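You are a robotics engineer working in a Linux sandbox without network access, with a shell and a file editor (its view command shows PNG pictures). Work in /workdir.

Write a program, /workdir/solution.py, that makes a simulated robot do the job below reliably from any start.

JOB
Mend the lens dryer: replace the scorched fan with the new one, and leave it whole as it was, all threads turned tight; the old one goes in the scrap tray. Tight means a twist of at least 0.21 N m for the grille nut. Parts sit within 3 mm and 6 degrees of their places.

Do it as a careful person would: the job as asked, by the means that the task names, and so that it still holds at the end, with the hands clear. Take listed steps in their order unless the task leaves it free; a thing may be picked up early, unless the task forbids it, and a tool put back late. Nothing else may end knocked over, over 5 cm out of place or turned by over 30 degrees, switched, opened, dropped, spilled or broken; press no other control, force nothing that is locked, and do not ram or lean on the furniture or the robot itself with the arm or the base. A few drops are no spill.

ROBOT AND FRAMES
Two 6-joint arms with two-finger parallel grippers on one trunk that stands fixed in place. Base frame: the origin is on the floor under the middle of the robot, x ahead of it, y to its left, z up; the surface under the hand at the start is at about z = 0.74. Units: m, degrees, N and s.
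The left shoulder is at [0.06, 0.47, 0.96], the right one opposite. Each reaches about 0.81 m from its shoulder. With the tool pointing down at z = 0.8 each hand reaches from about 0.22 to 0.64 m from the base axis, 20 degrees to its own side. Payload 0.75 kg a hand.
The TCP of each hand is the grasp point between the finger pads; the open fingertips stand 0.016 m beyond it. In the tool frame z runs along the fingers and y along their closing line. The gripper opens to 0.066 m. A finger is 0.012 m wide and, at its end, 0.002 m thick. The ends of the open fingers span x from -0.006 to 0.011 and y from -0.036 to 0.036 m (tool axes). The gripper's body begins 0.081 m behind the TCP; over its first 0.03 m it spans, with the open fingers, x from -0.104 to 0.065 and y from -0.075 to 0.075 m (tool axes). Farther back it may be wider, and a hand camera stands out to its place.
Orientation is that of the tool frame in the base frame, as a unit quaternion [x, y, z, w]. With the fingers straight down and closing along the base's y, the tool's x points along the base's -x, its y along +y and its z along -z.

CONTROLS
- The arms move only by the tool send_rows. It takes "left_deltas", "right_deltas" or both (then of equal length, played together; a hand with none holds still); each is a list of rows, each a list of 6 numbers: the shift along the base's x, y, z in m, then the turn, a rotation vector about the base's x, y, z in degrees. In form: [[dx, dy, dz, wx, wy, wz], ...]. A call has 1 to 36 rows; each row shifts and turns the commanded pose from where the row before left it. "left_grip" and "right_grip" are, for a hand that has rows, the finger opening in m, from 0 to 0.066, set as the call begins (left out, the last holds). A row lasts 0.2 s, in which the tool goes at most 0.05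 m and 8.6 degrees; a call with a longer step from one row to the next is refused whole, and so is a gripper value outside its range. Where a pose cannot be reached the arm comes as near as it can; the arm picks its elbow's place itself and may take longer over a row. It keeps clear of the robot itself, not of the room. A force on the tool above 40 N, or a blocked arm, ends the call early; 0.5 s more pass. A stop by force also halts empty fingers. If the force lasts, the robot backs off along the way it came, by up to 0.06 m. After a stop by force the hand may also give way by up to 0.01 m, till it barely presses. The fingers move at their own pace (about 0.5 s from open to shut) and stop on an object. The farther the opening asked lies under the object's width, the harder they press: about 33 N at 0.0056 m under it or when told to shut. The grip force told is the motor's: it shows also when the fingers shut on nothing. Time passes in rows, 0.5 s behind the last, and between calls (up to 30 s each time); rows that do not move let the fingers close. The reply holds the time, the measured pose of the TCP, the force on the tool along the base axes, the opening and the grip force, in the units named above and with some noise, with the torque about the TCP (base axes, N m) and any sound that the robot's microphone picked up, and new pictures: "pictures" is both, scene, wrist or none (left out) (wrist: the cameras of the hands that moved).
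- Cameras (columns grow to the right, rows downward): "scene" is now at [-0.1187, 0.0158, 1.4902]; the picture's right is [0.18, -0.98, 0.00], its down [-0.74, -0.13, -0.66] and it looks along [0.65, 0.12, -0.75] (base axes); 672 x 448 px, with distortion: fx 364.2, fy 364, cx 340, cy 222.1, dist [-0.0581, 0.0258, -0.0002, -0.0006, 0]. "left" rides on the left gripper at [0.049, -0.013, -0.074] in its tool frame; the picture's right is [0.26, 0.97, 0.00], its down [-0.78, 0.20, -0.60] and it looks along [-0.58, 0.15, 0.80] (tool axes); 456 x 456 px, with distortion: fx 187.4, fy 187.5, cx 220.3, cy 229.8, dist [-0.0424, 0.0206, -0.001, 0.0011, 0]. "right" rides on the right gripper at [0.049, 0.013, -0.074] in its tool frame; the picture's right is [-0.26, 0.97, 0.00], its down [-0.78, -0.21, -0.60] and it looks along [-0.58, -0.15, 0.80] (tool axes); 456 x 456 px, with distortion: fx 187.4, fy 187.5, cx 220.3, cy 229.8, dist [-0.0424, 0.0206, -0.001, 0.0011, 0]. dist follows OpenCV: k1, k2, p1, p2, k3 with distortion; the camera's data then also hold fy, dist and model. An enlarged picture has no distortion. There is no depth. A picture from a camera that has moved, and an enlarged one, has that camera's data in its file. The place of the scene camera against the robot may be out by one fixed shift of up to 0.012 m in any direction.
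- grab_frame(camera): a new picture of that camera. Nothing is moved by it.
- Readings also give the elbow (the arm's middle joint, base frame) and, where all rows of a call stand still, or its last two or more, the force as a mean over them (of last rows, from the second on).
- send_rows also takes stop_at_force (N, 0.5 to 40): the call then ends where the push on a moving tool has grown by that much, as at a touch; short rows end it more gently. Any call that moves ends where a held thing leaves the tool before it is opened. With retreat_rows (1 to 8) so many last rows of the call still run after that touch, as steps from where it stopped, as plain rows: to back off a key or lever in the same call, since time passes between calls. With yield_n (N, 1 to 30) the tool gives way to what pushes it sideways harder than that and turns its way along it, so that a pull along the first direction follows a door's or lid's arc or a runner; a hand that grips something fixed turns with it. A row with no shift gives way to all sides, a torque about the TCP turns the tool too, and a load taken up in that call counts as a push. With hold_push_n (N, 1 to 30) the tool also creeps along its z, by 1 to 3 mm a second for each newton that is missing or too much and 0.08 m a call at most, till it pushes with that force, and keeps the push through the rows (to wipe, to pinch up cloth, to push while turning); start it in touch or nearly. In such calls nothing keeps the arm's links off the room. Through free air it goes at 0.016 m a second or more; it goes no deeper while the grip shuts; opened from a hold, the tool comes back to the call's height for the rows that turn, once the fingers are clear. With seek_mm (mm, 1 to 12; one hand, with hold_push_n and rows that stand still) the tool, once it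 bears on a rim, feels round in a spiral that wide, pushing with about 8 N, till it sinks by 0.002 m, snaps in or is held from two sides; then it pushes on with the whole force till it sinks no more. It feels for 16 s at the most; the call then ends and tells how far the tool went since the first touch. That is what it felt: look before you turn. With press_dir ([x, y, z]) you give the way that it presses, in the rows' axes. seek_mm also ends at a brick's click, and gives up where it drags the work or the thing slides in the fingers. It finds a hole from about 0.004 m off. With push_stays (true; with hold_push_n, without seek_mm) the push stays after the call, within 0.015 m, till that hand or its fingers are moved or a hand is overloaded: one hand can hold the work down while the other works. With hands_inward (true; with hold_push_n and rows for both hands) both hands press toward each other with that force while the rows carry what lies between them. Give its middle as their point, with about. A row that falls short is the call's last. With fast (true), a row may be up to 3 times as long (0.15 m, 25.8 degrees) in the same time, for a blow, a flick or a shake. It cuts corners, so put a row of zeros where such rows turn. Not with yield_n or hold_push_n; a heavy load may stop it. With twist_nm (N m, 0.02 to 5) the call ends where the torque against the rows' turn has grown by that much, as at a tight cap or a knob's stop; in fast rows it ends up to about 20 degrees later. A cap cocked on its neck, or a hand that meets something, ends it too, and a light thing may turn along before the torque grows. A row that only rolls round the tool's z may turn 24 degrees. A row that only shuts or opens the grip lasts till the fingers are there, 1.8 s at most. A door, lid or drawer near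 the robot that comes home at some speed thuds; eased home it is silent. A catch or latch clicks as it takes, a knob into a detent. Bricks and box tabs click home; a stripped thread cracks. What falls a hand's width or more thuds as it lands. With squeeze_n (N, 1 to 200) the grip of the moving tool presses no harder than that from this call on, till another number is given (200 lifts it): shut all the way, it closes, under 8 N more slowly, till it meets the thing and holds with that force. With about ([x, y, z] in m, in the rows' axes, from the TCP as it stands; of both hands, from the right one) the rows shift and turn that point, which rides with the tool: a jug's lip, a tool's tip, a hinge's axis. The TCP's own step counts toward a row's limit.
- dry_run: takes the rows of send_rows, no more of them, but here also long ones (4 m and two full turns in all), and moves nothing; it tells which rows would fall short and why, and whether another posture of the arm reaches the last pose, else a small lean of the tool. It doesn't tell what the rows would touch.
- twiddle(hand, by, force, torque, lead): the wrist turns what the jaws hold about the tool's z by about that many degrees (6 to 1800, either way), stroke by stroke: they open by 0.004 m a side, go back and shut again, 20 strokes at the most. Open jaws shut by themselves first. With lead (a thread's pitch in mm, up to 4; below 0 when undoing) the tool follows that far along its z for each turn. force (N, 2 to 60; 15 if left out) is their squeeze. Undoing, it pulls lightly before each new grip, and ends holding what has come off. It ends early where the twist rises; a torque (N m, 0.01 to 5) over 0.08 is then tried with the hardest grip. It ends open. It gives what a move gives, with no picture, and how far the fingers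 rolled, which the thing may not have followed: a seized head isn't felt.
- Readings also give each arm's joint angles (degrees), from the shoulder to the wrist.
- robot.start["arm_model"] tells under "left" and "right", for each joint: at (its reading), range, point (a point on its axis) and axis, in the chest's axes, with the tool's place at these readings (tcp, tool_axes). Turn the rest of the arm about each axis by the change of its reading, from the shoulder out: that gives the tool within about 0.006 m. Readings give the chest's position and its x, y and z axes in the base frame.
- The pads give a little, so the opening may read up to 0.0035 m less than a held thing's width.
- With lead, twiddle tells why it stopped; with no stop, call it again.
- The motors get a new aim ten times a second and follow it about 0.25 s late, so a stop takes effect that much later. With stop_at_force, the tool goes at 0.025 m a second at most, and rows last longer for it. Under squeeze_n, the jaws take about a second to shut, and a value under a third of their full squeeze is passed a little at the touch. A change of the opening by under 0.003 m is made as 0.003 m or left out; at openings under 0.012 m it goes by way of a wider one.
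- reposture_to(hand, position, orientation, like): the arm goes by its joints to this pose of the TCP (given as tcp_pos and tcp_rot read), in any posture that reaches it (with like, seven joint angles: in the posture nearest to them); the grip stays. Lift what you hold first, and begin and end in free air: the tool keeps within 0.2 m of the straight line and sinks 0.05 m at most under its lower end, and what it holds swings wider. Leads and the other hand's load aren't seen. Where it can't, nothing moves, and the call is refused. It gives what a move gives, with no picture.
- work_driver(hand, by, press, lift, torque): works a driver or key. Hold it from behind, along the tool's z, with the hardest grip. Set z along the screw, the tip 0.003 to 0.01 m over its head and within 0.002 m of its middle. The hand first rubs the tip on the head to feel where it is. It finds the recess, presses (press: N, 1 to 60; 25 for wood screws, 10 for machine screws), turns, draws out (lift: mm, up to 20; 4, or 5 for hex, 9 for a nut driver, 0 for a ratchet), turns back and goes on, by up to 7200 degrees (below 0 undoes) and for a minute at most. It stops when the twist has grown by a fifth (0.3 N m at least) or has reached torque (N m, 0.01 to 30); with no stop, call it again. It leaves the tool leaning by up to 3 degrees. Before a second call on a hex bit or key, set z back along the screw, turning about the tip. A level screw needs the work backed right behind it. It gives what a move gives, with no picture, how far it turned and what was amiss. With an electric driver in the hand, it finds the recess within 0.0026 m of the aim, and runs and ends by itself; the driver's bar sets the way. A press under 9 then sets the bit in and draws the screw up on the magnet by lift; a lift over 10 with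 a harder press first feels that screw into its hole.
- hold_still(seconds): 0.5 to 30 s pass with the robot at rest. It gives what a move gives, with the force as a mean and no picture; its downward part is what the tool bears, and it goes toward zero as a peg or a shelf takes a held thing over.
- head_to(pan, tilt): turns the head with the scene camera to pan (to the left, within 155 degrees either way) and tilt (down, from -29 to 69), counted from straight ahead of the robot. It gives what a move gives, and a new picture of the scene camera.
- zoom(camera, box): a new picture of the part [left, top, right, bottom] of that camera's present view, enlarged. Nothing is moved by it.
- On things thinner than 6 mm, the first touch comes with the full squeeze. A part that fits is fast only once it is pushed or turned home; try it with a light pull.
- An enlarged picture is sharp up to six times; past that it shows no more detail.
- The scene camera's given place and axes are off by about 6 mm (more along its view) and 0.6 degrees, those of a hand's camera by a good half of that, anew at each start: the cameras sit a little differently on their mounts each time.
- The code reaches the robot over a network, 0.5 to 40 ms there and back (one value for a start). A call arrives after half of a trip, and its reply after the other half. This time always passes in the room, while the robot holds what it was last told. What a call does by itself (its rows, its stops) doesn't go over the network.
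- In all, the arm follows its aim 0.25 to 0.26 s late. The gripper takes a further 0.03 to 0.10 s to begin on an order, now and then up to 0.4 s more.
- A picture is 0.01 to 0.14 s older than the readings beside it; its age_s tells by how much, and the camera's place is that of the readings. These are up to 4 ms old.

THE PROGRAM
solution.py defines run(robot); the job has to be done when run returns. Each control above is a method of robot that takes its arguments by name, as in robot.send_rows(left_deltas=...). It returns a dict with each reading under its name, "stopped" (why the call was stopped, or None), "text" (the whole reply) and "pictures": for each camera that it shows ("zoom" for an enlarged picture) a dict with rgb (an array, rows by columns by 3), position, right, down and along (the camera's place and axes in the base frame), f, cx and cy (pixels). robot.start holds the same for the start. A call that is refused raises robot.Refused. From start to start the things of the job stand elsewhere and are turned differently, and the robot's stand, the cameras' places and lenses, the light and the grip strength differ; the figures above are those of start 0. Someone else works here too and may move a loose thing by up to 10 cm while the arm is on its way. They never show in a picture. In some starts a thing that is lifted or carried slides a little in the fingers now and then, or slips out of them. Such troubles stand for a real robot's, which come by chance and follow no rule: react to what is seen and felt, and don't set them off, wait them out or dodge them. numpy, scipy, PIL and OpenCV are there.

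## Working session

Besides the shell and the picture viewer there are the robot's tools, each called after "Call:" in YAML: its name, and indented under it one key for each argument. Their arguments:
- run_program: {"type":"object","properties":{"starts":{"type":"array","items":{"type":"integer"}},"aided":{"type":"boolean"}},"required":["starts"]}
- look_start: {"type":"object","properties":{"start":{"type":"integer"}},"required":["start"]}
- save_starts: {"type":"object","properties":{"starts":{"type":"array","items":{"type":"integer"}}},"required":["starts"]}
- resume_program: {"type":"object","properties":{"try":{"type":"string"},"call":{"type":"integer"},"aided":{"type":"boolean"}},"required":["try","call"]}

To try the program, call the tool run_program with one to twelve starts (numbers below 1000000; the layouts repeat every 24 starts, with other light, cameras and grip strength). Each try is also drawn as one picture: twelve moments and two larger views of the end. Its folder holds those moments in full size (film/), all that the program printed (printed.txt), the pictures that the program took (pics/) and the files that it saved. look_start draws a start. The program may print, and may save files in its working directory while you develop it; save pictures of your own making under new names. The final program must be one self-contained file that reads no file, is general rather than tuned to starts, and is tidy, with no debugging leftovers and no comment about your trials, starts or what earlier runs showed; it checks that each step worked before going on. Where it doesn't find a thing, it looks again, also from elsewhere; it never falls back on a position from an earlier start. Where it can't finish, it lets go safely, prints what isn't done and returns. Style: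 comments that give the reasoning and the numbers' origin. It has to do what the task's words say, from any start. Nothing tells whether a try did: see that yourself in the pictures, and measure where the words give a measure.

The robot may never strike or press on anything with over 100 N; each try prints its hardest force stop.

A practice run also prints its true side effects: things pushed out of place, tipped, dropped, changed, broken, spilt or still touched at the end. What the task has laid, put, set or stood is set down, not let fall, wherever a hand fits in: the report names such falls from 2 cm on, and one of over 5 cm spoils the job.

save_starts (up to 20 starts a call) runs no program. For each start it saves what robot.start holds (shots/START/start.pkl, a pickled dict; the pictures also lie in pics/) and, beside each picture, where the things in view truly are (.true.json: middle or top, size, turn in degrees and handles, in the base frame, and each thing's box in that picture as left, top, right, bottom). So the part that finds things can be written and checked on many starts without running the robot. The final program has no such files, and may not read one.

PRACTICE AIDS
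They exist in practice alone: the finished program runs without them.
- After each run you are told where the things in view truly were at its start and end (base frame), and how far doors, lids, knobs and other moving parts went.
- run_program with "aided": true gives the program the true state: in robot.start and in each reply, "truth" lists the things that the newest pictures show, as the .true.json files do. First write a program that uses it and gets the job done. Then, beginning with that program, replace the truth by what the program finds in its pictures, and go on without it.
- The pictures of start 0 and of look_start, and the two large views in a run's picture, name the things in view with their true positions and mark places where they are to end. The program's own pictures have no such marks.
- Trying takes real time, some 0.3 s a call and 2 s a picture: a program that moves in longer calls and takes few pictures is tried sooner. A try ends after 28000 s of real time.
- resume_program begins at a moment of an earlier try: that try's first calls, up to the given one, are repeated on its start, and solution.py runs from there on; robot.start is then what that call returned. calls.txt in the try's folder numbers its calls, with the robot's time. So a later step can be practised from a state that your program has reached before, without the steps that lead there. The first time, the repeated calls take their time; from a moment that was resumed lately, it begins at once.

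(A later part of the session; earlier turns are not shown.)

```bash
cd /workdir; mkdir -p dev; cat > dev/summ.py <<'E'
import json,pickle,numpy as np
from PIL import Image
for s in range(24):
    th={}
    for c in ['scene','left','right']:
        for t in json.load(open(f'shots/{s}/pics/000_{c}.true.json'))['things']:
            th[(t['name'],tuple(t.get('centre',t.get('top'))))]=t
    st=pickle.load(open(f'shots/{s}/start.pkl','rb'))
    print('==',s,st['left_tcp_pos'],st['right_tcp_pos'],st['head pan, tilt'],st['pictures']['scene']['position'],st['pictures']['scene']['f'],st['pictures']['left']['f'],st['chest position'])
    for k,t in th.items(): print('   ',k,t['size'],t['yaw'],t.get('foot_top_z'))
for g in range(4):
    W=Image.new('RGB',(672*3,448*2))
    for i in range(6):
        st=pickle.load(open(f'shots/{g*6+i}/start.pkl','rb'))
        W.paste(Image.fromarray(st['pictures']['scene']['rgb']),(672*(i%3),448*(i//3)))
    W.save(f'dev/sc{g}.png')
E
python3 dev/summ.py
```

```text
== 0 [0.2711, 0.1024, 1.0641] [0.324, -0.1422, 1.0523] [10.1, 48.9] [-0.1187  0.0158  1.4902] 364.2 187.4 [-0.0002, -0.0001, 0.96]
    ('dryer base', (0.358, -0.028, 0.795)) [0.164, 0.112, 0.111] -138.0 [0.74, 0.851]
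    ('new fan', (0.529, 0.003, 0.752)) [0.066, 0.066, 0.025] -34.0 [0.74, 0.765]
    ('fan shroud', (0.358, -0.028, 0.794)) [0.144, 0.092, 0.028] -138.0 [0.78, 0.808]
    ('heater plate', (0.358, -0.028, 0.815)) [0.144, 0.092, 0.015] -138.0 [0.808, 0.823]
    ('top grille', (0.358, -0.028, 0.83)) [0.144, 0.092, 0.015] -138.0 [0.823, 0.838]
    ('grille nut', (0.403, 0.012, 0.845)) [0.029, 0.029, 0.015] -138.0 [0.838, 0.853]
    ('grille nut', (0.313, -0.068, 0.845)) [0.029, 0.029, 0.015] -138.0 [0.838, 0.853]
    ('scrap', (0.547, 0.34, 0.744)) [0.124, 0.104] -90.0 None
== 1 [0.319, 0.154, 1.0602] [0.3377, -0.1004, 0.9784] [13.0, 45.1] [-0.1155  0.0211  1.4963] 327.2 187.4 [-0.0, -0.0001, 0.9601]
    ('dryer base', (0.383, -0.014, 0.795)) [0.164, 0.112, 0.111] -78.0 [0.74, 0.851]
    ('new fan', (0.449, -0.264, 0.752)) [0.066, 0.066, 0.025] 122.0 [0.74, 0.765]
    ('fan shroud', (0.383, -0.014, 0.794)) [0.144, 0.092, 0.028] -78.0 [0.78, 0.808]
    ('heater plate', (0.383, -0.014, 0.815)) [0.144, 0.092, 0.015] -78.0 [0.808, 0.823]
    ('top grille', (0.383, -0.014, 0.83)) [0.144, 0.092, 0.015] -78.0 [0.823, 0.838]
    ('grille nut', (0.371, 0.045, 0.845)) [0.029, 0.029, 0.015] -78.0 [0.838, 0.853]
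    ('grille nut', (0.396, -0.073, 0.845)) [0.029, 0.029, 0.015] -78.0 [0.838, 0.853]
    ('scrap', (0.497, 0.34, 0.744)) [0.124, 0.104] -90.0 None
    ('scrap tray', (0.497, 0.34, 0.752)) [0.13, 0.11, 0.025] -90.0 [0.74, 0.765]
    ('leaflet', (0.712, 0.03, 0.873)) [0.42, 0.193, 0.265] -86.0 [0.74, 1.005]
== 2 [0.3589, 0.2147, 1.0577] [0.2782, -0.076, 1.065] [22.2, 65.1] [-0.144   0.0258  1.4677] 265.9 187.4 [-0.0, -0.0, 0.96]
    ('dryer base', (0.339, 0.016, 0.795)) [0.164, 0.112, 0.111] -118.0 [0.74, 0.851]
    ('new fan', (0.37, -0.16, 0.752)) [0.066, 0.066, 0.025] 104.0 [0.74, 0.765]
    ('fan shroud', (0.339, 0.016, 0.794)) [0.144, 0.092, 0.028] -118.0 [0.78, 0.808]
    ('heater plate', (0.339, 0.016, 0.815)) [0.144, 0.092, 0.015] -118.0 [0.808, 0.823]
    ('top grille', (0.339, 0.016, 0.83)) [0.144, 0.092, 0.015] -118.0 [0.823, 0.838]
    ('grille nut', (0.367, 0.07, 0.845)) [0.029, 0.029, 0.015] -118.0 [0.838, 0.853]
    ('grille nut', (0.311, -0.037, 0.845)) [0.029, 0.029, 0.015] -118.0 [0.838, 0.853]
    ('scrap', (0.497, 0.34, 0.744)) [0.124, 0.104] -90.0 None
    ('scrap tray', (0.497, 0.34, 0.752)) [0.13, 0.11, 0.025] -90.0 [0.74, 0.765]
== 3 [0.3376, 0.1047, 1.0146] [0.3686, -0.196, 1.0168] [19.4, 53.0] [-0.127   0.0282  1.4839] 300.8 187.4 [-0.0, -0.0002, 0.9599]
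    ('dryer base', (0.422, -0.058, 0.795)) [0.164, 0.112, 0.111] -60.0 [0.74, 0.851]
    ('new fan', (0.311, -0.232, 0.752)) [0.066, 0.066, 0.025] 2.0 [0.74, 0.765]
    ('fan shroud', (0.422, -0.058, 0.794)) [0.144, 0.092, 0.028] -60.0 [0.78, 0.808]
    ('heater plate', (0.422, -0.058, 0.815)) [0.144, 0.092, 0.015] -60.0 [0.808, 0.823]
    ('top grille', (0.422, -0.058, 0.83)) [0.144, 0.092, 0.015] -60.0 [0.823, 0.838]
    ('grille nut', (0.392, -0.006, 0.845)) [0.029, 0.029, 0.015] -60.0 [0.838, 0.853]
    ('grille nut', (0.453, -0.11, 0.845)) [0.029, 0.029, 0.015] -60.0 [0.838, 0.853]
    ('scrap', (0.547, 0.34, 0.744)) [0.124, 0.104] -90.0 None
    ('scrap tray', (0.547, 0.34, 0.752)) [0.13, 0.11, 0.025] -90.0 [0.74, 0.765]
== 4 [0.3579, 0.2688, 1.0904] [0.3478, -0.0511, 0.9768] [-3.9, 48.7] [-0.1173 -0.0061  1.4904] 365.8 187.4 [0.0001, -0.0001, 0.9599]
    ('dryer base', (0.365, 0.044, 0.795)) [0.164, 0.112, 0.111] -126.0 [0.74, 0.851]
    ('new fan', (0.283, -0.293, 0.752)) [0.066, 0.066, 0.025] -113.0 [0.74, 0.765]
    ('fan shroud', (0.365, 0.044, 0.794)) [0.144, 0.092, 0.028] -126.0 [0.78, 0.808]
    ('heater plate', (0.365, 0.044, 0.815)) [0.144, 0.092, 0.015] -126.0 [0.808, 0.823]
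    ('top grille', (0.365, 0.044, 0.83)) [0.144, 0.092, 0.015] -126.0 [0.823, 0.838]
    ('grille nut', (0.4, 0.092, 0.845)) [0.029, 0.029, 0.015] -126.0 [0.838, 0.853]
    ('grille nut', (0.329, -0.005, 0.845)) [0.029, 0.029, 0.015] -126.0 [0.838, 0.853]
    ('scrap', (0.447, 0.34, 0.744)) [0.124, 0.104] -90.0 None
    ('leaflet', (0.634, -0.148, 0.873)) [0.42, 0.193, 0.265] -105.0 [0.74, 1.005]
    ('scrap tray', (0.447, 0.34, 0.752)) [0.13, 0.11, 0.025] -90.0 [0.74, 0.765]
== 5 [0.3472, 0.2333, 1.0884] [0.3471, -0.0558, 1.0] [12.7, 63.0] [-0.1375  0.0157  1.4703] 320.6 187.4 [-0.0001, 0.0, 0.9596]
    ('dryer base', (0.34, 0.012, 0.795)) [0.164, 0.112, 0.111] -79.0 [0.74, 0.851]
    ('new fan', (0.401, -0.159, 0.752)) [0.066, 0.066, 0.025] 111.0 [0.74, 0.765]
    ('fan shroud', (0.34, 0.012, 0.794)) [0.144, 0.092, 0.028] -79.0 [0.78, 0.808]
    ('heater plate', (0.34, 0.012, 0.815)) [0.144, 0.092, 0.015] -79.0 [0.808, 0.823]
    ('top grille', (0.34, 0.012, 0.83)) [0.144, 0.092, 0.015] -79.0 [0.823, 0.838]
    ('grille nut', (0.328, 0.071, 0.845)) [0.029, 0.029, 0.015] -79.0 [0.838, 0.853]
    ('grille nut', (0.352, -0.047, 0.845)) [0.029, 0.029, 0.015] -79.0 [0.838, 0.853]
    ('scrap', (0.497, 0.39, 0.744)) [0.124, 0.104] -90.0 None
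    ('leaflet', (0.65, 0.039, 0.873)) [0.42, 0.193, 0.265] -99.0 [0.74, 1.005]
    ('scrap tray', (0.497, 0.39, 0.752)) [0.13, 0.11, 0.025] -90.0 [0.74, 0.765]
== 6 [0.3292, 0.1302, 1.0494] [0.3675, -0.1983, 0.9993] [-14.6, 41.7] [-0.113  -0.0245  1.502 ] 265.0 187.4 [-0.0001, 0.0001, 0.9599]
    ('dryer base', (0.39, -0.041, 0.795)) [0.164, 0.112, 0.111] -67.0 [0.74, 0.851]
    ('new fan', (0.555, -0.311, 0.752)) [0.066, 0.066, 0.025] 147.0 [0.74, 0.765]
    ('fan shroud', (0.39, -0.041, 0.794)) [0.144, 0.092, 0.028] -67.0 [0.78, 0.808]
    ('heater plate', (0.39, -0.041, 0.815)) [0.144, 0.092, 0.015] -67.0 [0.808, 0.823]
    ('top grille', (0.39, -0.041, 0.83)) [0.144, 0.092, 0.015] -67.0 [0.823, 0.838]
    ('grille nut', (0.367, 0.014, 0.845)) [0.029, 0.029, 0.015] -67.0 [0.838, 0.853]
    ('grille nut', (0.413, -0.096, 0.845)) [0.029, 0.029, 0.015] -67.0 [0.838, 0.853]
    ('scrap', (0.547, 0.34, 0.744)) [0.124, 0.104] -90.0 None
    ('leaflet', (0.663, -0.02, 0.873)) [0.42, 0.193, 0.265] -82.0 [0.74, 1.005]
    ('scrap tray', (0.547, 0.34, 0.752)) [0.13, 0.11, 0.025] -90.0 [0.74, 0.765]
== 7 [0.3102, 0.1706, 1.0823] [0.3397, -0.0919, 0.9779] [-3.2, 44.9] [-0.1132 -0.0052  1.4966] 318.7 187.4 [0.0, -0.0, 0.96]
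    ('dryer base', (0.423, 0.018, 0.795)) [0.164, 0.112, 0.111] -139.0 [0.74, 0.851]
    ('new fan', (0.287, -0.202, 0.752)) [0.066, 0.066, 0.025] 55.0 [0.74, 0.765]
    ('fan shroud', (0.423, 0.019, 0.794)) [0.144, 0.092, 0.028] -139.0 [0.78, 0.808]
    ('heater plate', (0.423, 0.019, 0.815)) [0.144, 0.092, 0.015] -139.0 [0.808, 0.823]
    ('top grille', (0.423, 0.019, 0.83)) [0.144, 0.092, 0.015] -139.0 [0.823, 0.838]
    ('grille nut', (0.469, 0.057, 0.845)) [0.029, 0.029, 0.015] -139.0 [0.838, 0.853]
    ('grille nut', (0.378, -0.021, 0.845)) [0.029, 0.029, 0.015] -139.0 [0.838, 0.853]
    ('scrap', (0.497, 0.34, 0.744)) [0.124, 0.104] -90.0 None
    ('leaflet', (0.684, -0.035, 0.873)) [0.42, 0.193, 0.265] -81.0 [0.74, 1.005]
    ('scrap tray', (0.497, 0.34, 0.752)) [0.13, 0.11, 0.025] -90.0 [0.74, 0.765]
== 8 [0.3616, 0.2095, 1.0315] [0.2818, -0.0583, 1.0508] [13.2, 51.0] [-0.1221  0.0198  1.4869] 298.0 187.4 [0.0001, -0.0, 0.9598]
    ('dryer base', (0.377, 0.014, 0.795)) [0.164, 0.112, 0.111] -157.0 [0.74, 0.851]
    ('new fan', (0.358, -0.192, 0.752)) [0.066, 0.066, 0.025] -127.0 [0.74, 0.765]
    ('fan shroud', (0.377, 0.014, 0.794)) [0.144, 0.092, 0.028] -157.0 [0.78, 0.808]
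    ('heater plate', (0.377, 0.014, 0.815)) [0.144, 0.092, 0.015] -157.0 [0.808, 0.823]
    ('top grille', (0.377, 0.014, 0.83)) [0.144, 0.092, 0.015] -157.0 [0.823, 0.838]
    ('grille nut', (0.432, 0.038, 0.845)) [0.029, 0.029, 0.015] -157.0 [0.838, 0.853]
    ('grille nut', (0.322, -0.01, 0.845)) [0.029, 0.029, 0.015] -157.0 [0.838, 0.853]
    ('scrap', (0.447, 0.34, 0.744)) [0.124, 0.104] -90.0 None
    ('scrap tray', (0.447, 0.34, 0.752)) [0.13, 0.11, 0.025] -90.0 [0.74, 0.765]
    ('leaflet', (0.665, -0.035, 0.873)) [0.42, 0.193, 0.265] -86.0 [0.74, 1.005]
== 9 [0.3067, 0.1783, 1.0621] [0.3467, -0.0609, 1.0097] [-1.5, 44.9] [-0.1129 -0.0026  1.4966] 278.9 187.4 [0.0001, 0.0001, 0.9601]
    ('dryer base', (0.347, 0.027, 0.795)) [0.164, 0.112, 0.111] -64.0 [0.74, 0.851]
    ('new fan', (0.399, -0.129, 0.752)) [0.066, 0.066, 0.025] 159.0 [0.74, 0.765]
    ('fan shroud', (0.347, 0.027, 0.794)) [0.144, 0.092, 0.028] -64.0 [0.78, 0.808]
    ('heater plate', (0.347, 0.027, 0.815)) [0.144, 0.092, 0.015] -64.0 [0.808, 0.823]
    ('top grille', (0.347, 0.027, 0.83)) [0.144, 0.092, 0.015] -64.0 [0.823, 0.838]
    ('grille nut', (0.321, 0.081, 0.845)) [0.029, 0.029, 0.015] -64.0 [0.838, 0.853]
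    ('grille nut', (0.374, -0.026, 0.845)) [0.029, 0.029, 0.015] -64.0 [0.838, 0.853]
    ('scrap', (0.447, 0.34, 0.744)) [0.124, 0.104] -90.0 None
    ('leaflet', (0.638, -0.095, 0.873)) [0.42, 0.193, 0.265] -76.0 [0.74, 1.005]
    ('scrap tray', (0.447, 0.34, 0.752)) [0.13, 0.11, 0.025] -90.0 [0.74, 0.765]
== 10 [0.3826, 0.2652, 1.0196] [0.2811, -0.0636, 1.0611] [-2.6, 42.5] [-0.1107 -0.0044  1.5005] 351.8 187.4 [-0.0002, 0.0001, 0.9599]
    ('dryer base', (0.4, 0.002, 0.795)) [0.164, 0.112, 0.111] -82.0 [0.74, 0.851]
    ('new fan', (0.44, -0.212, 0.752)) [0.066, 0.066, 0.025] 48.0 [0.74, 0.765]
    ('fan shroud', (0.4, 0.002, 0.794)) [0.144, 0.092, 0.028] -82.0 [0.78, 0.808]
    ('heater plate', (0.4, 0.002, 0.815)) [0.144, 0.092, 0.015] -82.0 [0.808, 0.823]
    ('top grille', (0.4, 0.002, 0.83)) [0.144, 0.092, 0.015] -82.0 [0.823, 0.838]
    ('grille nut', (0.392, 0.061, 0.845)) [0.029, 0.029, 0.015] -82.0 [0.838, 0.853]
    ('grille nut', (0.408, -0.058, 0.845)) [0.029, 0.029, 0.015] -82.0 [0.838, 0.853]
    ('scrap', (0.447, 0.34, 0.744)) [0.124, 0.104] -90.0 None
    ('scrap tray', (0.447, 0.34, 0.752)) [0.13, 0.11, 0.025] -90.0 [0.74, 0.765]
    ('leaflet', (0.665, -0.002, 0.873)) [0.42, 0.193, 0.265] -104.0 [0.74, 1.005]
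== 11 [0.2996, 0.1887, 1.1076] [0.3239, -0.1402, 1.0351] [-7.6, 44.6] [-0.1134 -0.0125  1.4972] 269.4 187.4 [-0.0002, 0.0, 0.9601]
    ('dryer base', (0.407, -0.012, 0.795)) [0.164, 0.112, 0.111] -120.0 [0.74, 0.851]
    ('new fan', (0.316, -0.21, 0.752)) [0.066, 0.066, 0.025] 75.0 [0.74, 0.765]
    ('fan shroud', (0.406, -0.012, 0.794)) [0.144, 0.092, 0.028] -120.0 [0.78, 0.808]
    ('heater plate', (0.406, -0.012, 0.815)) [0.144, 0.092, 0.015] -120.0 [0.808, 0.823]
    ('top grille', (0.406, -0.012, 0.83)) [0.144, 0.092, 0.015] -120.0 [0.823, 0.838]
    ('grille nut', (0.437, 0.039, 0.845)) [0.029, 0.029, 0.015] -120.0 [0.838, 0.853]
    ('grille nut', (0.376, -0.064, 0.845)) [0.029, 0.029, 0.015] -120.0 [0.838, 0.853]
    ('scrap', (0.447, 0.34, 0.744)) [0.124, 0.104] -90.0 None
    ('leaflet', (0.641, -0.036, 0.873)) [0.42, 0.193, 0.265] -97.0 [0.74, 1.005]
    ('scrap tray', (0.447, 0.34, 0.752)) [0.13, 0.11, 0.025] -90.0 [0.74, 0.765]
== 12 [0.2985, 0.1915, 1.0858] [0.3388, -0.0959, 0.9782] [11.8, 61.0] [-0.1344  0.0152  1.4728] 316.3 187.4 [-0.0001, -0.0001, 0.96]
    ('dryer base', (0.384, 0.031, 0.795)) [0.164, 0.112, 0.111] -126.0 [0.74, 0.851]
    ('new fan', (0.301, -0.157, 0.752)) [0.066, 0.066, 0.025] 135.0 [0.74, 0.765]
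    ('fan shroud', (0.383, 0.031, 0.794)) [0.144, 0.092, 0.028] -126.0 [0.78, 0.808]
    ('heater plate', (0.383, 0.031, 0.815)) [0.144, 0.092, 0.015] -126.0 [0.808, 0.823]
    ('top grille', (0.383, 0.031, 0.83)) [0.144, 0.092, 0.015] -126.0 [0.823, 0.838]
    ('grille nut', (0.419, 0.079, 0.845)) [0.029, 0.029, 0.015] -126.0 [0.838, 0.853]
    ('grille nut', (0.348, -0.018, 0.845)) [0.029, 0.029, 0.015] -126.0 [0.838, 0.853]
    ('scrap', (0.497, 0.34, 0.744)) [0.124, 0.104] -90.0 None
    ('leaflet', (0.695, 0.015, 0.873)) [0.42, 0.193, 0.265] -105.0 [0.74, 1.005]
    ('scrap tray', (0.497, 0.34, 0.752)) [0.13, 0.11, 0.025] -90.0 [0.74, 0.765]
== 13 [0.3297, 0.2572, 1.0592] [0.3496, -0.0332, 0.9773] [12.6, 58.6] [-0.1313  0.0169  1.476 ] 331.2 187.4 [-0.0001, 0.0, 0.9598]
    ('dryer base', (0.336, 0.055, 0.795)) [0.164, 0.112, 0.111] -79.0 [0.74, 0.851]
    ('new fan', (0.273, -0.283, 0.752)) [0.066, 0.066, 0.025] -73.0 [0.74, 0.765]
    ('fan shroud', (0.335, 0.055, 0.794)) [0.144, 0.092, 0.028] -79.0 [0.78, 0.808]
    ('heater plate', (0.335, 0.055, 0.815)) [0.144, 0.092, 0.015] -79.0 [0.808, 0.823]
    ('top grille', (0.335, 0.055, 0.83)) [0.144, 0.092, 0.015] -79.0 [0.823, 0.838]
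    ('grille nut', (0.324, 0.114, 0.845)) [0.029, 0.029, 0.015] -79.0 [0.838, 0.853]
    ('grille nut', (0.347, -0.004, 0.845)) [0.029, 0.029, 0.015] -79.0 [0.838, 0.853]
    ('scrap', (0.447, 0.34, 0.744)) [0.124, 0.104] -90.0 None
    ('leaflet', (0.573, -0.042, 0.873)) [0.42, 0.193, 0.265] -98.0 [0.74, 1.005]
    ('scrap tray', (0.447, 0.34, 0.752)) [0.13, 0.11, 0.025] -90.0 [0.74, 0.765]
== 14 [0.3537, 0.3041, 1.0798] [0.3505, -0.0268, 1.0089] [12.0, 49.9] [-0.1204  0.0184  1.4886] 346.9 187.4 [0.0, 0.0, 0.9599]
    ('dryer base', (0.322, 0.099, 0.795)) [0.164, 0.112, 0.111] -96.0 [0.74, 0.851]
    ('new fan', (0.33, -0.154, 0.752)) [0.066, 0.066, 0.025] 177.0 [0.74, 0.765]
    ('fan shroud', (0.322, 0.099, 0.794)) [0.144, 0.092, 0.028] -96.0 [0.78, 0.808]
    ('heater plate', (0.322, 0.099, 0.815)) [0.144, 0.092, 0.015] -96.0 [0.808, 0.823]
    ('top grille', (0.322, 0.099, 0.83)) [0.144, 0.092, 0.015] -96.0 [0.823, 0.838]
    ('grille nut', (0.328, 0.158, 0.845)) [0.029, 0.029, 0.015] -96.0 [0.838, 0.853]
    ('grille nut', (0.315, 0.039, 0.845)) [0.029, 0.029, 0.015] -96.0 [0.838, 0.853]
    ('scrap', (0.447, 0.34, 0.744)) [0.124, 0.104] -90.0 None
    ('leaflet', (0.621, -0.153, 0.873)) [0.42, 0.193, 0.265] -81.0 [0.74, 1.005]
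    ('scrap tray', (0.447, 0.34, 0.752)) [0.13, 0.11, 0.025] -90.0 [0.74, 0.765]
== 15 [0.3442, 0.2363, 1.0029] [0.3498, -0.0302, 0.9768] [1.7, 51.3] [-0.12    0.0026  1.4865] 275.6 187.4 [0.0001, 0.0, 0.96]
    ('dryer base', (0.37, 0.061, 0.795)) [0.164, 0.112, 0.111] -84.0 [0.74, 0.851]
    ('new fan', (0.336, -0.239, 0.752)) [0.066, 0.066, 0.025] 49.0 [0.74, 0.765]
    ('fan shroud', (0.37, 0.061, 0.794)) [0.144, 0.092, 0.028] -84.0 [0.78, 0.808]
    ('heater plate', (0.37, 0.061, 0.815)) [0.144, 0.092, 0.015] -84.0 [0.808, 0.823]
    ('top grille', (0.37, 0.061, 0.83)) [0.144, 0.092, 0.015] -84.0 [0.823, 0.838]
    ('grille nut', (0.364, 0.121, 0.845)) [0.029, 0.029, 0.015] -84.0 [0.838, 0.853]
    ('grille nut', (0.376, 0.002, 0.845)) [0.029, 0.029, 0.015] -84.0 [0.838, 0.853]
    ('scrap', (0.447, 0.34, 0.744)) [0.124, 0.104] -90.0 None
    ('scrap tray', (0.447, 0.34, 0.752)) [0.13, 0.11, 0.025] -90.0 [0.74, 0.765]
    ('leaflet', (0.632, -0.167, 0.873)) [0.42, 0.193, 0.265] -84.0 [0.74, 1.005]
== 16 [0.314, 0.1643, 1.0361] [0.3437, -0.0764, 1.0205] [2.8, 51.5] [-0.1203  0.0042  1.4862] 290.5 187.4 [0.0002, -0.0, 0.96]
    ('dryer base', (0.392, 0.02, 0.795)) [0.164, 0.112, 0.111] -31.0 [0.74, 0.851]
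    ('new fan', (0.449, -0.188, 0.752)) [0.066, 0.066, 0.025] -114.0 [0.74, 0.765]
    ('fan shroud', (0.392, 0.019, 0.794)) [0.144, 0.092, 0.028] -31.0 [0.78, 0.808]
    ('heater plate', (0.392, 0.019, 0.815)) [0.144, 0.092, 0.015] -31.0 [0.808, 0.823]
    ('top grille', (0.392, 0.019, 0.83)) [0.144, 0.092, 0.015] -31.0 [0.823, 0.838]
    ('grille nut', (0.341, 0.05, 0.845)) [0.029, 0.029, 0.015] -31.0 [0.838, 0.853]
    ('grille nut', (0.444, -0.011, 0.845)) [0.029, 0.029, 0.015] -31.0 [0.838, 0.853]
    ('scrap', (0.497, 0.34, 0.744)) [0.124, 0.104] -90.0 None
    ('scrap tray', (0.497, 0.34, 0.752)) [0.13, 0.11, 0.025] -90.0 [0.74, 0.765]
    ('leaflet', (0.694, -0.146, 0.873)) [0.42, 0.193, 0.265] -87.0 [0.74, 1.005]
== 17 [0.3666, 0.3299, 1.0666] [0.3439, -0.0744, 0.9775] [15.0, 45.9] [-0.1171  0.024   1.495 ] 313.3 187.4 [0.0, 0.0002, 0.9597]
    ('dryer base', (0.364, 0.061, 0.795)) [0.164, 0.112, 0.111] -117.0 [0.74, 0.851]
    ('new fan', (0.321, -0.242, 0.752)) [0.066, 0.066, 0.025] 171.0 [0.74, 0.765]
    ('fan shroud', (0.364, 0.062, 0.794)) [0.144, 0.092, 0.028] -117.0 [0.78, 0.808]
    ('heater plate', (0.364, 0.062, 0.815)) [0.144, 0.092, 0.015] -117.0 [0.808, 0.823]
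    ('top grille', (0.364, 0.062, 0.83)) [0.144, 0.092, 0.015] -117.0 [0.823, 0.838]
    ('grille nut', (0.391, 0.115, 0.845)) [0.029, 0.029, 0.015] -117.0 [0.838, 0.853]
    ('grille nut', (0.337, 0.008, 0.845)) [0.029, 0.029, 0.015] -117.0 [0.838, 0.853]
    ('scrap', (0.447, 0.34, 0.744)) [0.124, 0.104] -90.0 None
    ('scrap tray', (0.447, 0.34, 0.752)) [0.13, 0.11, 0.025] -90.0 [0.74, 0.765]
    ('leaflet', (0.65, -0.03, 0.873)) [0.42, 0.193, 0.265] -79.0 [0.74, 1.005]
== 18 [0.3419, 0.2414, 1.097] [0.2825, -0.0577, 1.0553] [14.4, 59.0] [-0.1324  0.019   1.4753] 301.6 187.4 [0.0001, -0.0002, 0.9599]
    ('dryer base', (0.397, 0.038, 0.795)) [0.164, 0.112, 0.111] -80.0 [0.74, 0.851]
    ('new fan', (0.495, -0.118, 0.752)) [0.066, 0.066, 0.025] -167.0 [0.74, 0.765]
    ('fan shroud', (0.397, 0.038, 0.794)) [0.144, 0.092, 0.028] -80.0 [0.78, 0.808]
    ('heater plate', (0.397, 0.038, 0.815)) [0.144, 0.092, 0.015] -80.0 [0.808, 0.823]
    ('top grille', (0.397, 0.038, 0.83)) [0.144, 0.092, 0.015] -80.0 [0.823, 0.838]
    ('grille nut', (0.386, 0.097, 0.845)) [0.029, 0.029, 0.015] -80.0 [0.838, 0.853]
    ('grille nut', (0.407, -0.021, 0.845)) [0.029, 0.029, 0.015] -80.0 [0.838, 0.853]
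    ('scrap', (0.547, 0.34, 0.744)) [0.124, 0.104] -90.0 None
    ('scrap tray', (0.547, 0.34, 0.752)) [0.13, 0.11, 0.025] -90.0 [0.74, 0.765]
== 19 [0.3384, 0.247, 1.0981] [0.3462, -0.0592, 0.9774] [22.4, 54.1] [-0.1297  0.0318  1.4823] 356.0 187.4 [0.0, 0.0, 0.96]
    ('dryer base', (0.363, 0.058, 0.795)) [0.164, 0.112, 0.111] -71.0 [0.74, 0.851]
    ('new fan', (0.433, -0.128, 0.752)) [0.066, 0.066, 0.025] 128.0 [0.74, 0.765]
    ('fan shroud', (0.362, 0.058, 0.794)) [0.144, 0.092, 0.028] -71.0 [0.78, 0.808]
    ('heater plate', (0.362, 0.058, 0.815)) [0.144, 0.092, 0.015] -71.0 [0.808, 0.823]
    ('top grille', (0.362, 0.058, 0.83)) [0.144, 0.092, 0.015] -71.0 [0.823, 0.838]
    ('grille nut', (0.343, 0.115, 0.845)) [0.029, 0.029, 0.015] -71.0 [0.838, 0.853]
    ('grille nut', (0.382, 0.001, 0.845)) [0.029, 0.029, 0.015] -71.0 [0.838, 0.853]
    ('scrap', (0.497, 0.34, 0.744)) [0.124, 0.104] -90.0 None
    ('leaflet', (0.664, 0.021, 0.873)) [0.42, 0.193, 0.265] -107.0 [0.74, 1.005]
    ('scrap tray', (0.497, 0.34, 0.752)) [0.13, 0.11, 0.025] -90.0 [0.74, 0.765]
== 20 [0.3945, 0.3829, 1.0922] [0.3497, -0.0329, 0.9775] [22.3, 52.8] [-0.1282  0.0324  1.4842] 282.7 187.4 [-0.0, 0.0002, 0.96]
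    ('dryer base', (0.385, 0.099, 0.795)) [0.164, 0.112, 0.111] -91.0 [0.74, 0.851]
    ('new fan', (0.379, -0.097, 0.752)) [0.066, 0.066, 0.025] 154.0 [0.74, 0.765]
    ('fan shroud', (0.385, 0.099, 0.794)) [0.144, 0.092, 0.028] -91.0 [0.78, 0.808]
    ('heater plate', (0.385, 0.099, 0.815)) [0.144, 0.092, 0.015] -91.0 [0.808, 0.823]
    ('top grille', (0.385, 0.099, 0.83)) [0.144, 0.092, 0.015] -91.0 [0.823, 0.838]
    ('grille nut', (0.386, 0.159, 0.845)) [0.029, 0.029, 0.015] -91.0 [0.838, 0.853]
    ('grille nut', (0.384, 0.039, 0.845)) [0.029, 0.029, 0.015] -91.0 [0.838, 0.853]
    ('scrap', (0.447, 0.34, 0.744)) [0.124, 0.104] -90.0 None
    ('leaflet', (0.633, 0.023, 0.873)) [0.42, 0.193, 0.265] -80.0 [0.74, 1.005]
    ('scrap tray', (0.447, 0.34, 0.752)) [0.13, 0.11, 0.025] -90.0 [0.74, 0.765]
== 21 [0.3205, 0.1511, 1.0317] [0.3255, -0.1366, 1.0123] [-0.7, 46.8] [-1.1500e-01 -1.1000e-03  1.4935e+00] 347.4 187.4 [0.0, -0.0, 0.96]
    ('dryer base', (0.38, -0.003, 0.795)) [0.164, 0.112, 0.111] -63.0 [0.74, 0.851]
    ('new fan', (0.44, -0.214, 0.752)) [0.066, 0.066, 0.025] 66.0 [0.74, 0.765]
    ('fan shroud', (0.379, -0.003, 0.794)) [0.144, 0.092, 0.028] -63.0 [0.78, 0.808]
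    ('heater plate', (0.379, -0.003, 0.815)) [0.144, 0.092, 0.015] -63.0 [0.808, 0.823]
    ('top grille', (0.379, -0.003, 0.83)) [0.144, 0.092, 0.015] -63.0 [0.823, 0.838]
    ('grille nut', (0.352, 0.051, 0.845)) [0.029, 0.029, 0.015] -63.0 [0.838, 0.853]
    ('grille nut', (0.407, -0.056, 0.845)) [0.029, 0.029, 0.015] -63.0 [0.838, 0.853]
    ('scrap', (0.547, 0.34, 0.744)) [0.124, 0.104] -90.0 None
    ('leaflet', (0.672, -0.077, 0.873)) [0.42, 0.193, 0.265] -103.0 [0.74, 1.005]
    ('scrap tray', (0.547, 0.34, 0.752)) [0.13, 0.11, 0.025] -90.0 [0.74, 0.765]
== 22 [0.4135, 0.248, 1.0243] [0.282, -0.0592, 1.0581] [-7.4, 62.4] [-0.1355 -0.0093  1.471 ] 265.7 187.4 [-0.0, -0.0001, 0.9601]
    ('dryer base', (0.352, 0.048, 0.795)) [0.164, 0.112, 0.111] -30.0 [0.74, 0.851]
    ('new fan', (0.401, -0.313, 0.752)) [0.066, 0.066, 0.025] 42.0 [0.74, 0.765]
    ('fan shroud', (0.352, 0.048, 0.794)) [0.144, 0.092, 0.028] -30.0 [0.78, 0.808]
    ('heater plate', (0.352, 0.048, 0.815)) [0.144, 0.092, 0.015] -30.0 [0.808, 0.823]
    ('top grille', (0.352, 0.048, 0.83)) [0.144, 0.092, 0.015] -30.0 [0.823, 0.838]
    ('grille nut', (0.3, 0.078, 0.845)) [0.029, 0.029, 0.015] -30.0 [0.838, 0.853]
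    ('grille nut', (0.404, 0.018, 0.845)) [0.029, 0.029, 0.015] -30.0 [0.838, 0.853]
    ('scrap', (0.447, 0.34, 0.744)) [0.124, 0.104] -90.0 None
    ('scrap tray', (0.447, 0.34, 0.752)) [0.13, 0.11, 0.025] -90.0 [0.74, 0.765]
    ('leaflet', (0.581, 0.022, 0.873)) [0.42, 0.193, 0.265] -85.0 [0.74, 1.005]
== 23 [0.3101, 0.1701, 1.066] [0.3367, -0.1033, 1.0282] [3.7, 62.0] [-0.1343  0.0046  1.4715] 357.3 187.4 [0.0, 0.0, 0.9599]
    ('dryer base', (0.366, -0.024, 0.795)) [0.164, 0.112, 0.111] -70.0 [0.74, 0.851]
    ('new fan', (0.5, -0.299, 0.752)) [0.066, 0.066, 0.025] -39.0 [0.74, 0.765]
    ('fan shroud', (0.366, -0.024, 0.794)) [0.144, 0.092, 0.028] -70.0 [0.78, 0.808]
    ('heater plate', (0.366, -0.024, 0.815)) [0.144, 0.092, 0.015] -70.0 [0.808, 0.823]
    ('top grille', (0.366, -0.024, 0.83)) [0.144, 0.092, 0.015] -70.0 [0.823, 0.838]
    ('grille nut', (0.345, 0.032, 0.845)) [0.029, 0.029, 0.015] -70.0 [0.838, 0.853]
    ('grille nut', (0.387, -0.08, 0.845)) [0.029, 0.029, 0.015] -70.0 [0.838, 0.853]
    ('scrap', (0.547, 0.34, 0.744)) [0.124, 0.104] -90.0 None
    ('scrap tray', (0.547, 0.34, 0.752)) [0.13, 0.11, 0.025] -90.0 [0.74, 0.765]
    ('leaflet', (0.737, -0.027, 0.873)) [0.42, 0.193, 0.265] -85.0 [0.74, 1.005]
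```

View /workdir/dev/sc0.png

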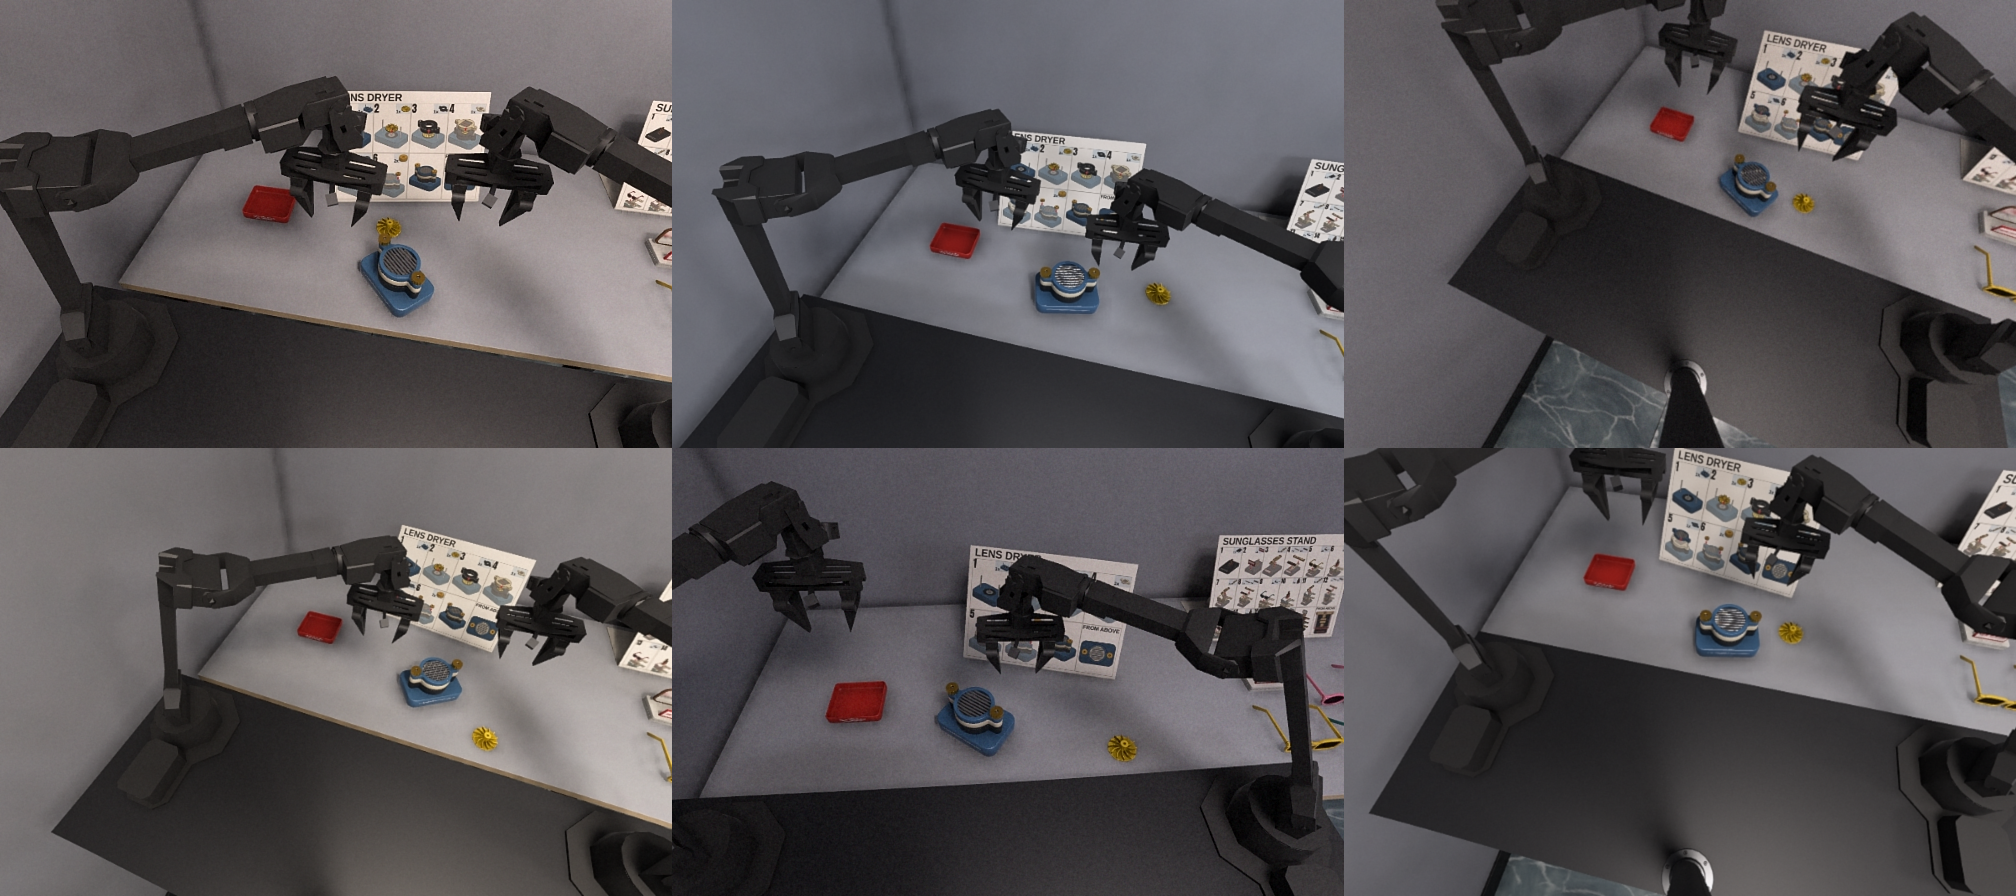

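View /workdir/dev/sc1.png

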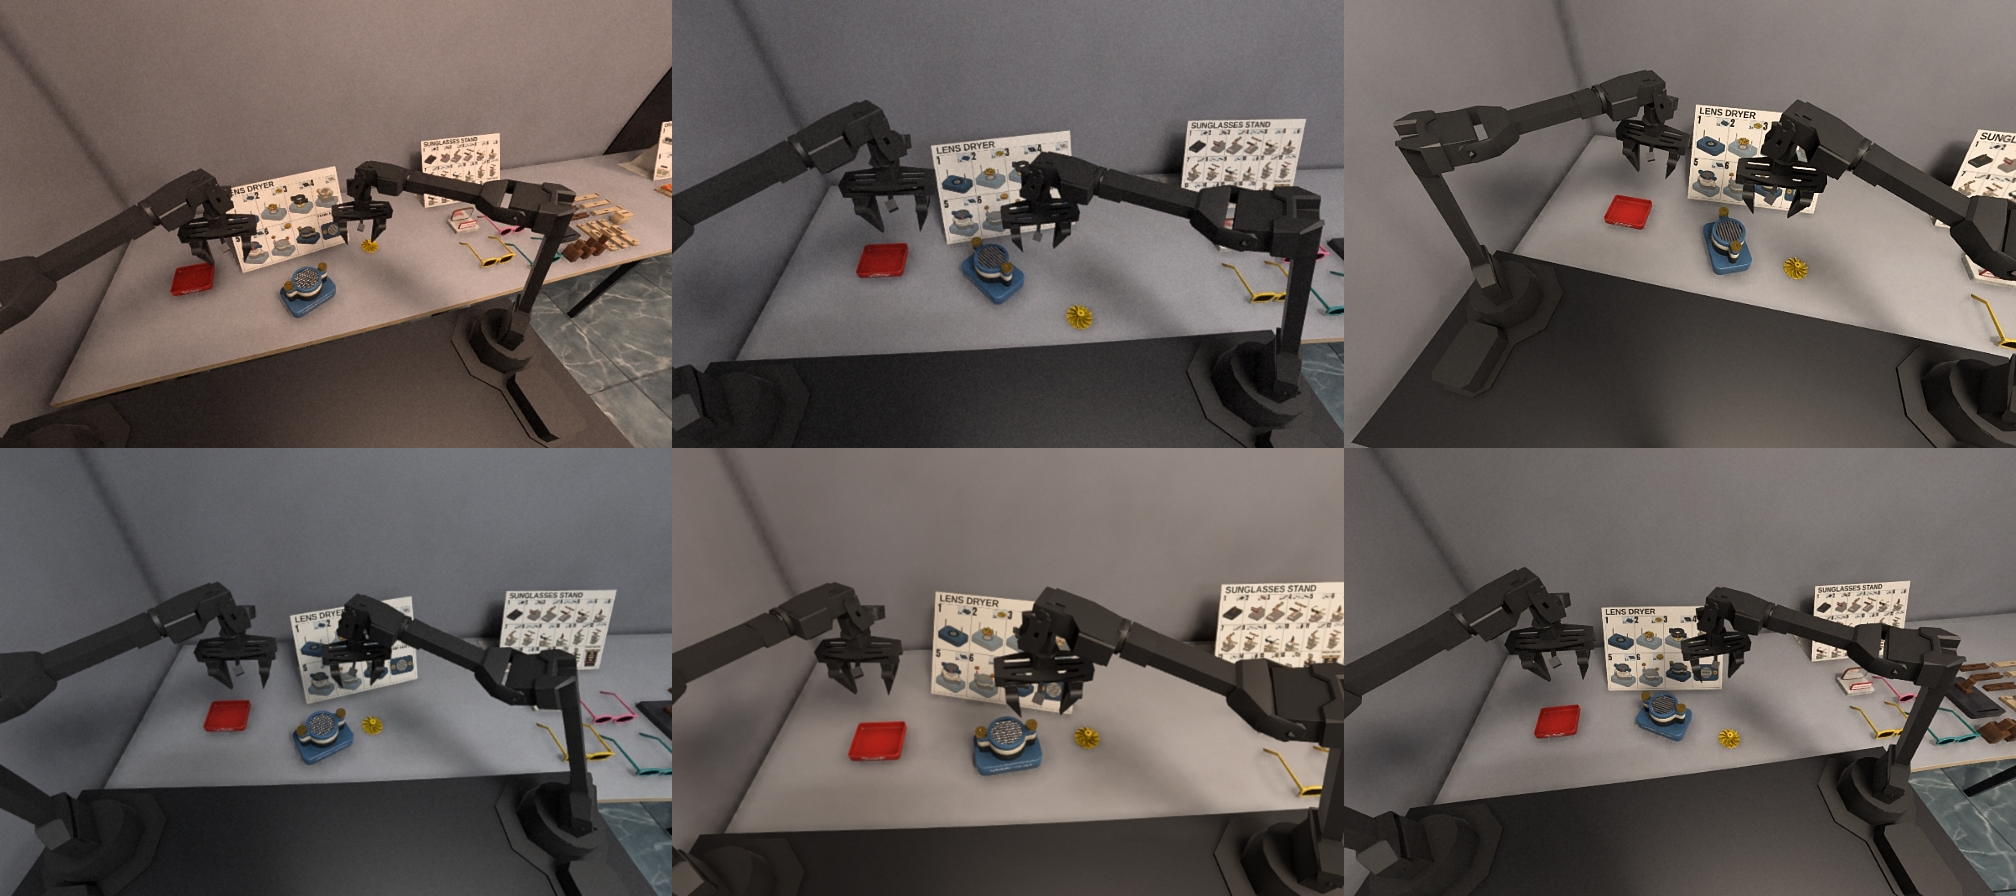

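```bash
cd /workdir; cat > solution.py <<'E'
import numpy as np, pickle
from PIL import Image
def proj(c,P):
    d=np.array(P)-c['position']; x=d@c['right']/(d@c['along']); y=d@c['down']/(d@c['along'])
    return c['cx']+c['f']*x, c['cy']+c['f']*y
def run(robot):
    s=robot.start
    T={}
    for t in s['truth']: T[t['name']]=t
    print(s['truth'])
    l=np.array([0.3,0.42,1.1])-s['left_tcp_pos']; r=np.array([0.3,-0.45,1.1])-s['right_tcp_pos']
    o=robot.send_rows(left_deltas=[list(l/12)+[0,0,0]]*12,right_deltas=[list(r/12)+[0,0,0]]*12,pictures='scene')
    print(o['text'])
    o=robot.head_to(pan=0,tilt=48)
    print(o['text'])
    for t in o['truth']: T[t['name']]=t
    c=o['pictures']['scene']
    for n,h in (('leaflet',90),('dryer base',50),('dryer base',37),('new fan',37),('scrap tray',37)):
        u,v=proj(c,T[n]['centre'])
        z=robot.zoom(camera='scene',box=[int(u-h*1.5),int(v-h),int(u+h*1.5),int(v+h)])
        print(z['text'],{k:(v if k!='rgb' else v.shape) for k,v in z['pictures']['zoom'].items()})
    u,v=proj(c,T['leaflet']['centre'])
    for du in (-45,45):
        for dv in (-25,30):
            z=robot.zoom(camera='scene',box=[int(u+du-54),int(v+dv-36),int(u+du+54),int(v+dv+36)])
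E
```

```text
(no output)
```

Call:
run_program:
  starts: [0]
  aided: true

```text
start 0: the program crashed; ended at 4 s after 2 calls; force stops 0; side effects: none; picture: runs/003_start0/film.png
truly, at the start (base frame, m): dryer base middle [0.358, -0.028, 0.795], turned -138.0 degrees; new fan middle [0.529, 0.003, 0.752], turned -34.0 degrees; fan shroud middle [0.358, -0.028, 0.794], turned -138.0 degrees; heater plate middle [0.358, -0.028, 0.815], turned -138.0 degrees; top grille middle [0.358, -0.028, 0.83], turned -138.0 degrees; grille nut middle [0.403, 0.012, 0.845], turned -138.0 degrees; grille nut middle [0.313, -0.068, 0.845], turned -138.0 degrees; scrap top [0.547, 0.34, 0.744], turned -90.0 degrees
truly, at the end (base frame, m): dryer base middle [0.358, -0.028, 0.795], turned -138.0 degrees; new fan middle [0.529, 0.003, 0.752], turned -34.0 degrees; fan shroud middle [0.358, -0.028, 0.794], turned -138.0 degrees; heater plate middle [0.358, -0.028, 0.815], turned -138.0 degrees; top grille middle [0.358, -0.028, 0.83], turned -138.0 degrees; grille nut middle [0.403, 0.012, 0.845], turned -138.0 degrees; grille nut middle [0.313, -0.068, 0.845], turned -138.0 degrees; scrap top [0.547, 0.34, 0.744], turned -90.0 degrees; yellow show sunglasses left temple middle [0.42, -0.671, 0.767], turned to -0.0 degrees (shut 88.0, open 0.0); scrap tray middle [0.547, 0.34, 0.752], turned -90.0 degrees
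truly, parts that move: yellow show sunglasses left temple turns from 88 (shut) to 0 (open) degrees: -0 at the start, -0 to -0 on the way, -0 at the end
[0.808, 0.823]}, {'name': 'top grille', 'centre': [0.358, -0.028, 0.83], 'size': [0.144, 0.092, 0.015], 'yaw': -138.0, 'tilt': 0, 'foot_top_z': [0.823, 0.838]}, {'name': 'grille nut', 'centre': [0.403, 0.012, 0.845], 'size': [0.029, 0.029, 0.015], 'yaw': -138.0, 'tilt': 0, 'foot_top_z': [0.838, 0.853]}, {'name': 'grille nut', 'centre': [0.313, -0.068, 0.845], 'size': [0.029, 0.029, 0.015], 'yaw': -138.0, 'tilt': 0, 'foot_top_z': [0.838, 0.853]}, {'name': 'scrap', 'top': [0.547, 0.34, 0.744], 'size': [0.124, 0.104], 'yaw': -90.0}]
time: 3.0
left_tcp_pos: [0.3012, 0.4188, 1.1051]
left_tcp_rot: [0.001, 1.0, 0.003, -0.007]
left_contact_force: [4.3, -1.4, 2.4]
left_torque: [-0.05, -0.06, 0.05]
left_width: 0.0661
left_gripper_force: 0.1
left_joint angles: [12.2, -20.1, 0.0, 102.0, -0.2, 99.0, 12.0]
left_elbow: [0.014, 0.4798, 1.2622]
right_tcp_pos: [0.3024, -0.4482, 1.1046]
right_tcp_rot: [-0.002, 1.0, 0.002, -0.005]
right_contact_force: [4.5, 1.8, 2.4]
right_torque: [-0.05, -0.04, -0.14]
right_width: 0.0661
right_gripper_force: 0.0
right_joint angles: [4.9, -20.9, 0.0, 102.7, 0.3, 98.9, 4.7]
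right_elbow: [0.009, -0.4741, 1.2621]
left joints allow a turn about the tool's z of: [180.0, -160.0]
right joints allow a turn about the tool's z of: [170.0, -180.0]
chest position: [-0.0002, -0.0001, 0.96]
chest axes: [[1.0, 0.0, 0.0], [0.0, 1.0, 0.0], [0.0, 0.0, 1.0]]
head pan, tilt: [10.1, 48.9]
time: 4.1
left_tcp_pos: [0.3009, 0.4192, 1.1052]
left_tcp_rot: [0.002, 1.0, 0.003, -0.007]
left_contact_force: [4.8, -3.1, 1.4]
left_torque: [-0.03, -0.1, 0.06]
left_width: 0.0661
left_gripper_force: 0.1
left_joint angles: [12.1, -20.2, 0.0, 102.0, -0.2, 99.1, 11.8]
left_elbow: [0.013, 0.48, 1.262]
right_tcp_pos: [0.3021, -0.4482, 1.1045]
right_tcp_rot: [-0.002, 1.0, 0.003, -0.006]
right_contact_force: [4.9, 1.4, 1.5]
right_torque: [-0.01, -0.09, -0.1]
right_width: 0.0661
right_gripper_force: 0.0
right_joint angles: [4.9, -20.9, 0.0, 102.7, 0.3, 98.9, 4.6]
right_elbow: [0.009, -0.4741, 1.2621]
chest position: [-0.0002, -0.0001, 0.96]
chest axes: [[1.0, 0.0, 0.0], [0.0, 1.0, 0.0], [0.0, 0.0, 1.0]]
head pan, tilt: [0.0, 48.1]
Traceback (most recent call last):
  File "solution.py", line 19, in run
    u,v=proj(c,T[n]['centre'])
               ~^^^
KeyError: 'leaflet'
```

```bash
cd /workdir; sed -i "s/    print(s\['truth'\])/    T['leaflet']={'centre':[0.72,-0.03,0.873]}/; s/    print(o\['text'\])//" solution.py; ls runs/003_start0 runs/003_start0/*
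```

```text
runs/003_start0/calls.txt
runs/003_start0/film.png
runs/003_start0/printed.txt
runs/003_start0/solution.py

runs/003_start0:
calls.txt
film
film.png
pics
printed.txt
solution.py

runs/003_start0/film:
00_0s.png
01_0s.png
02_3s.png
03_3s.png
04_3s.png
05_3s.png
06_4s.png
07_4s.png
08_4s.png
09_4s.png
10_4s.png
11_4s.png

runs/003_start0/pics:
000_left.json
000_left.png
000_right.json
000_right.png
000_scene.json
000_scene.png
001_scene.json
001_scene.png
002_scene.json
002_scene.png
```

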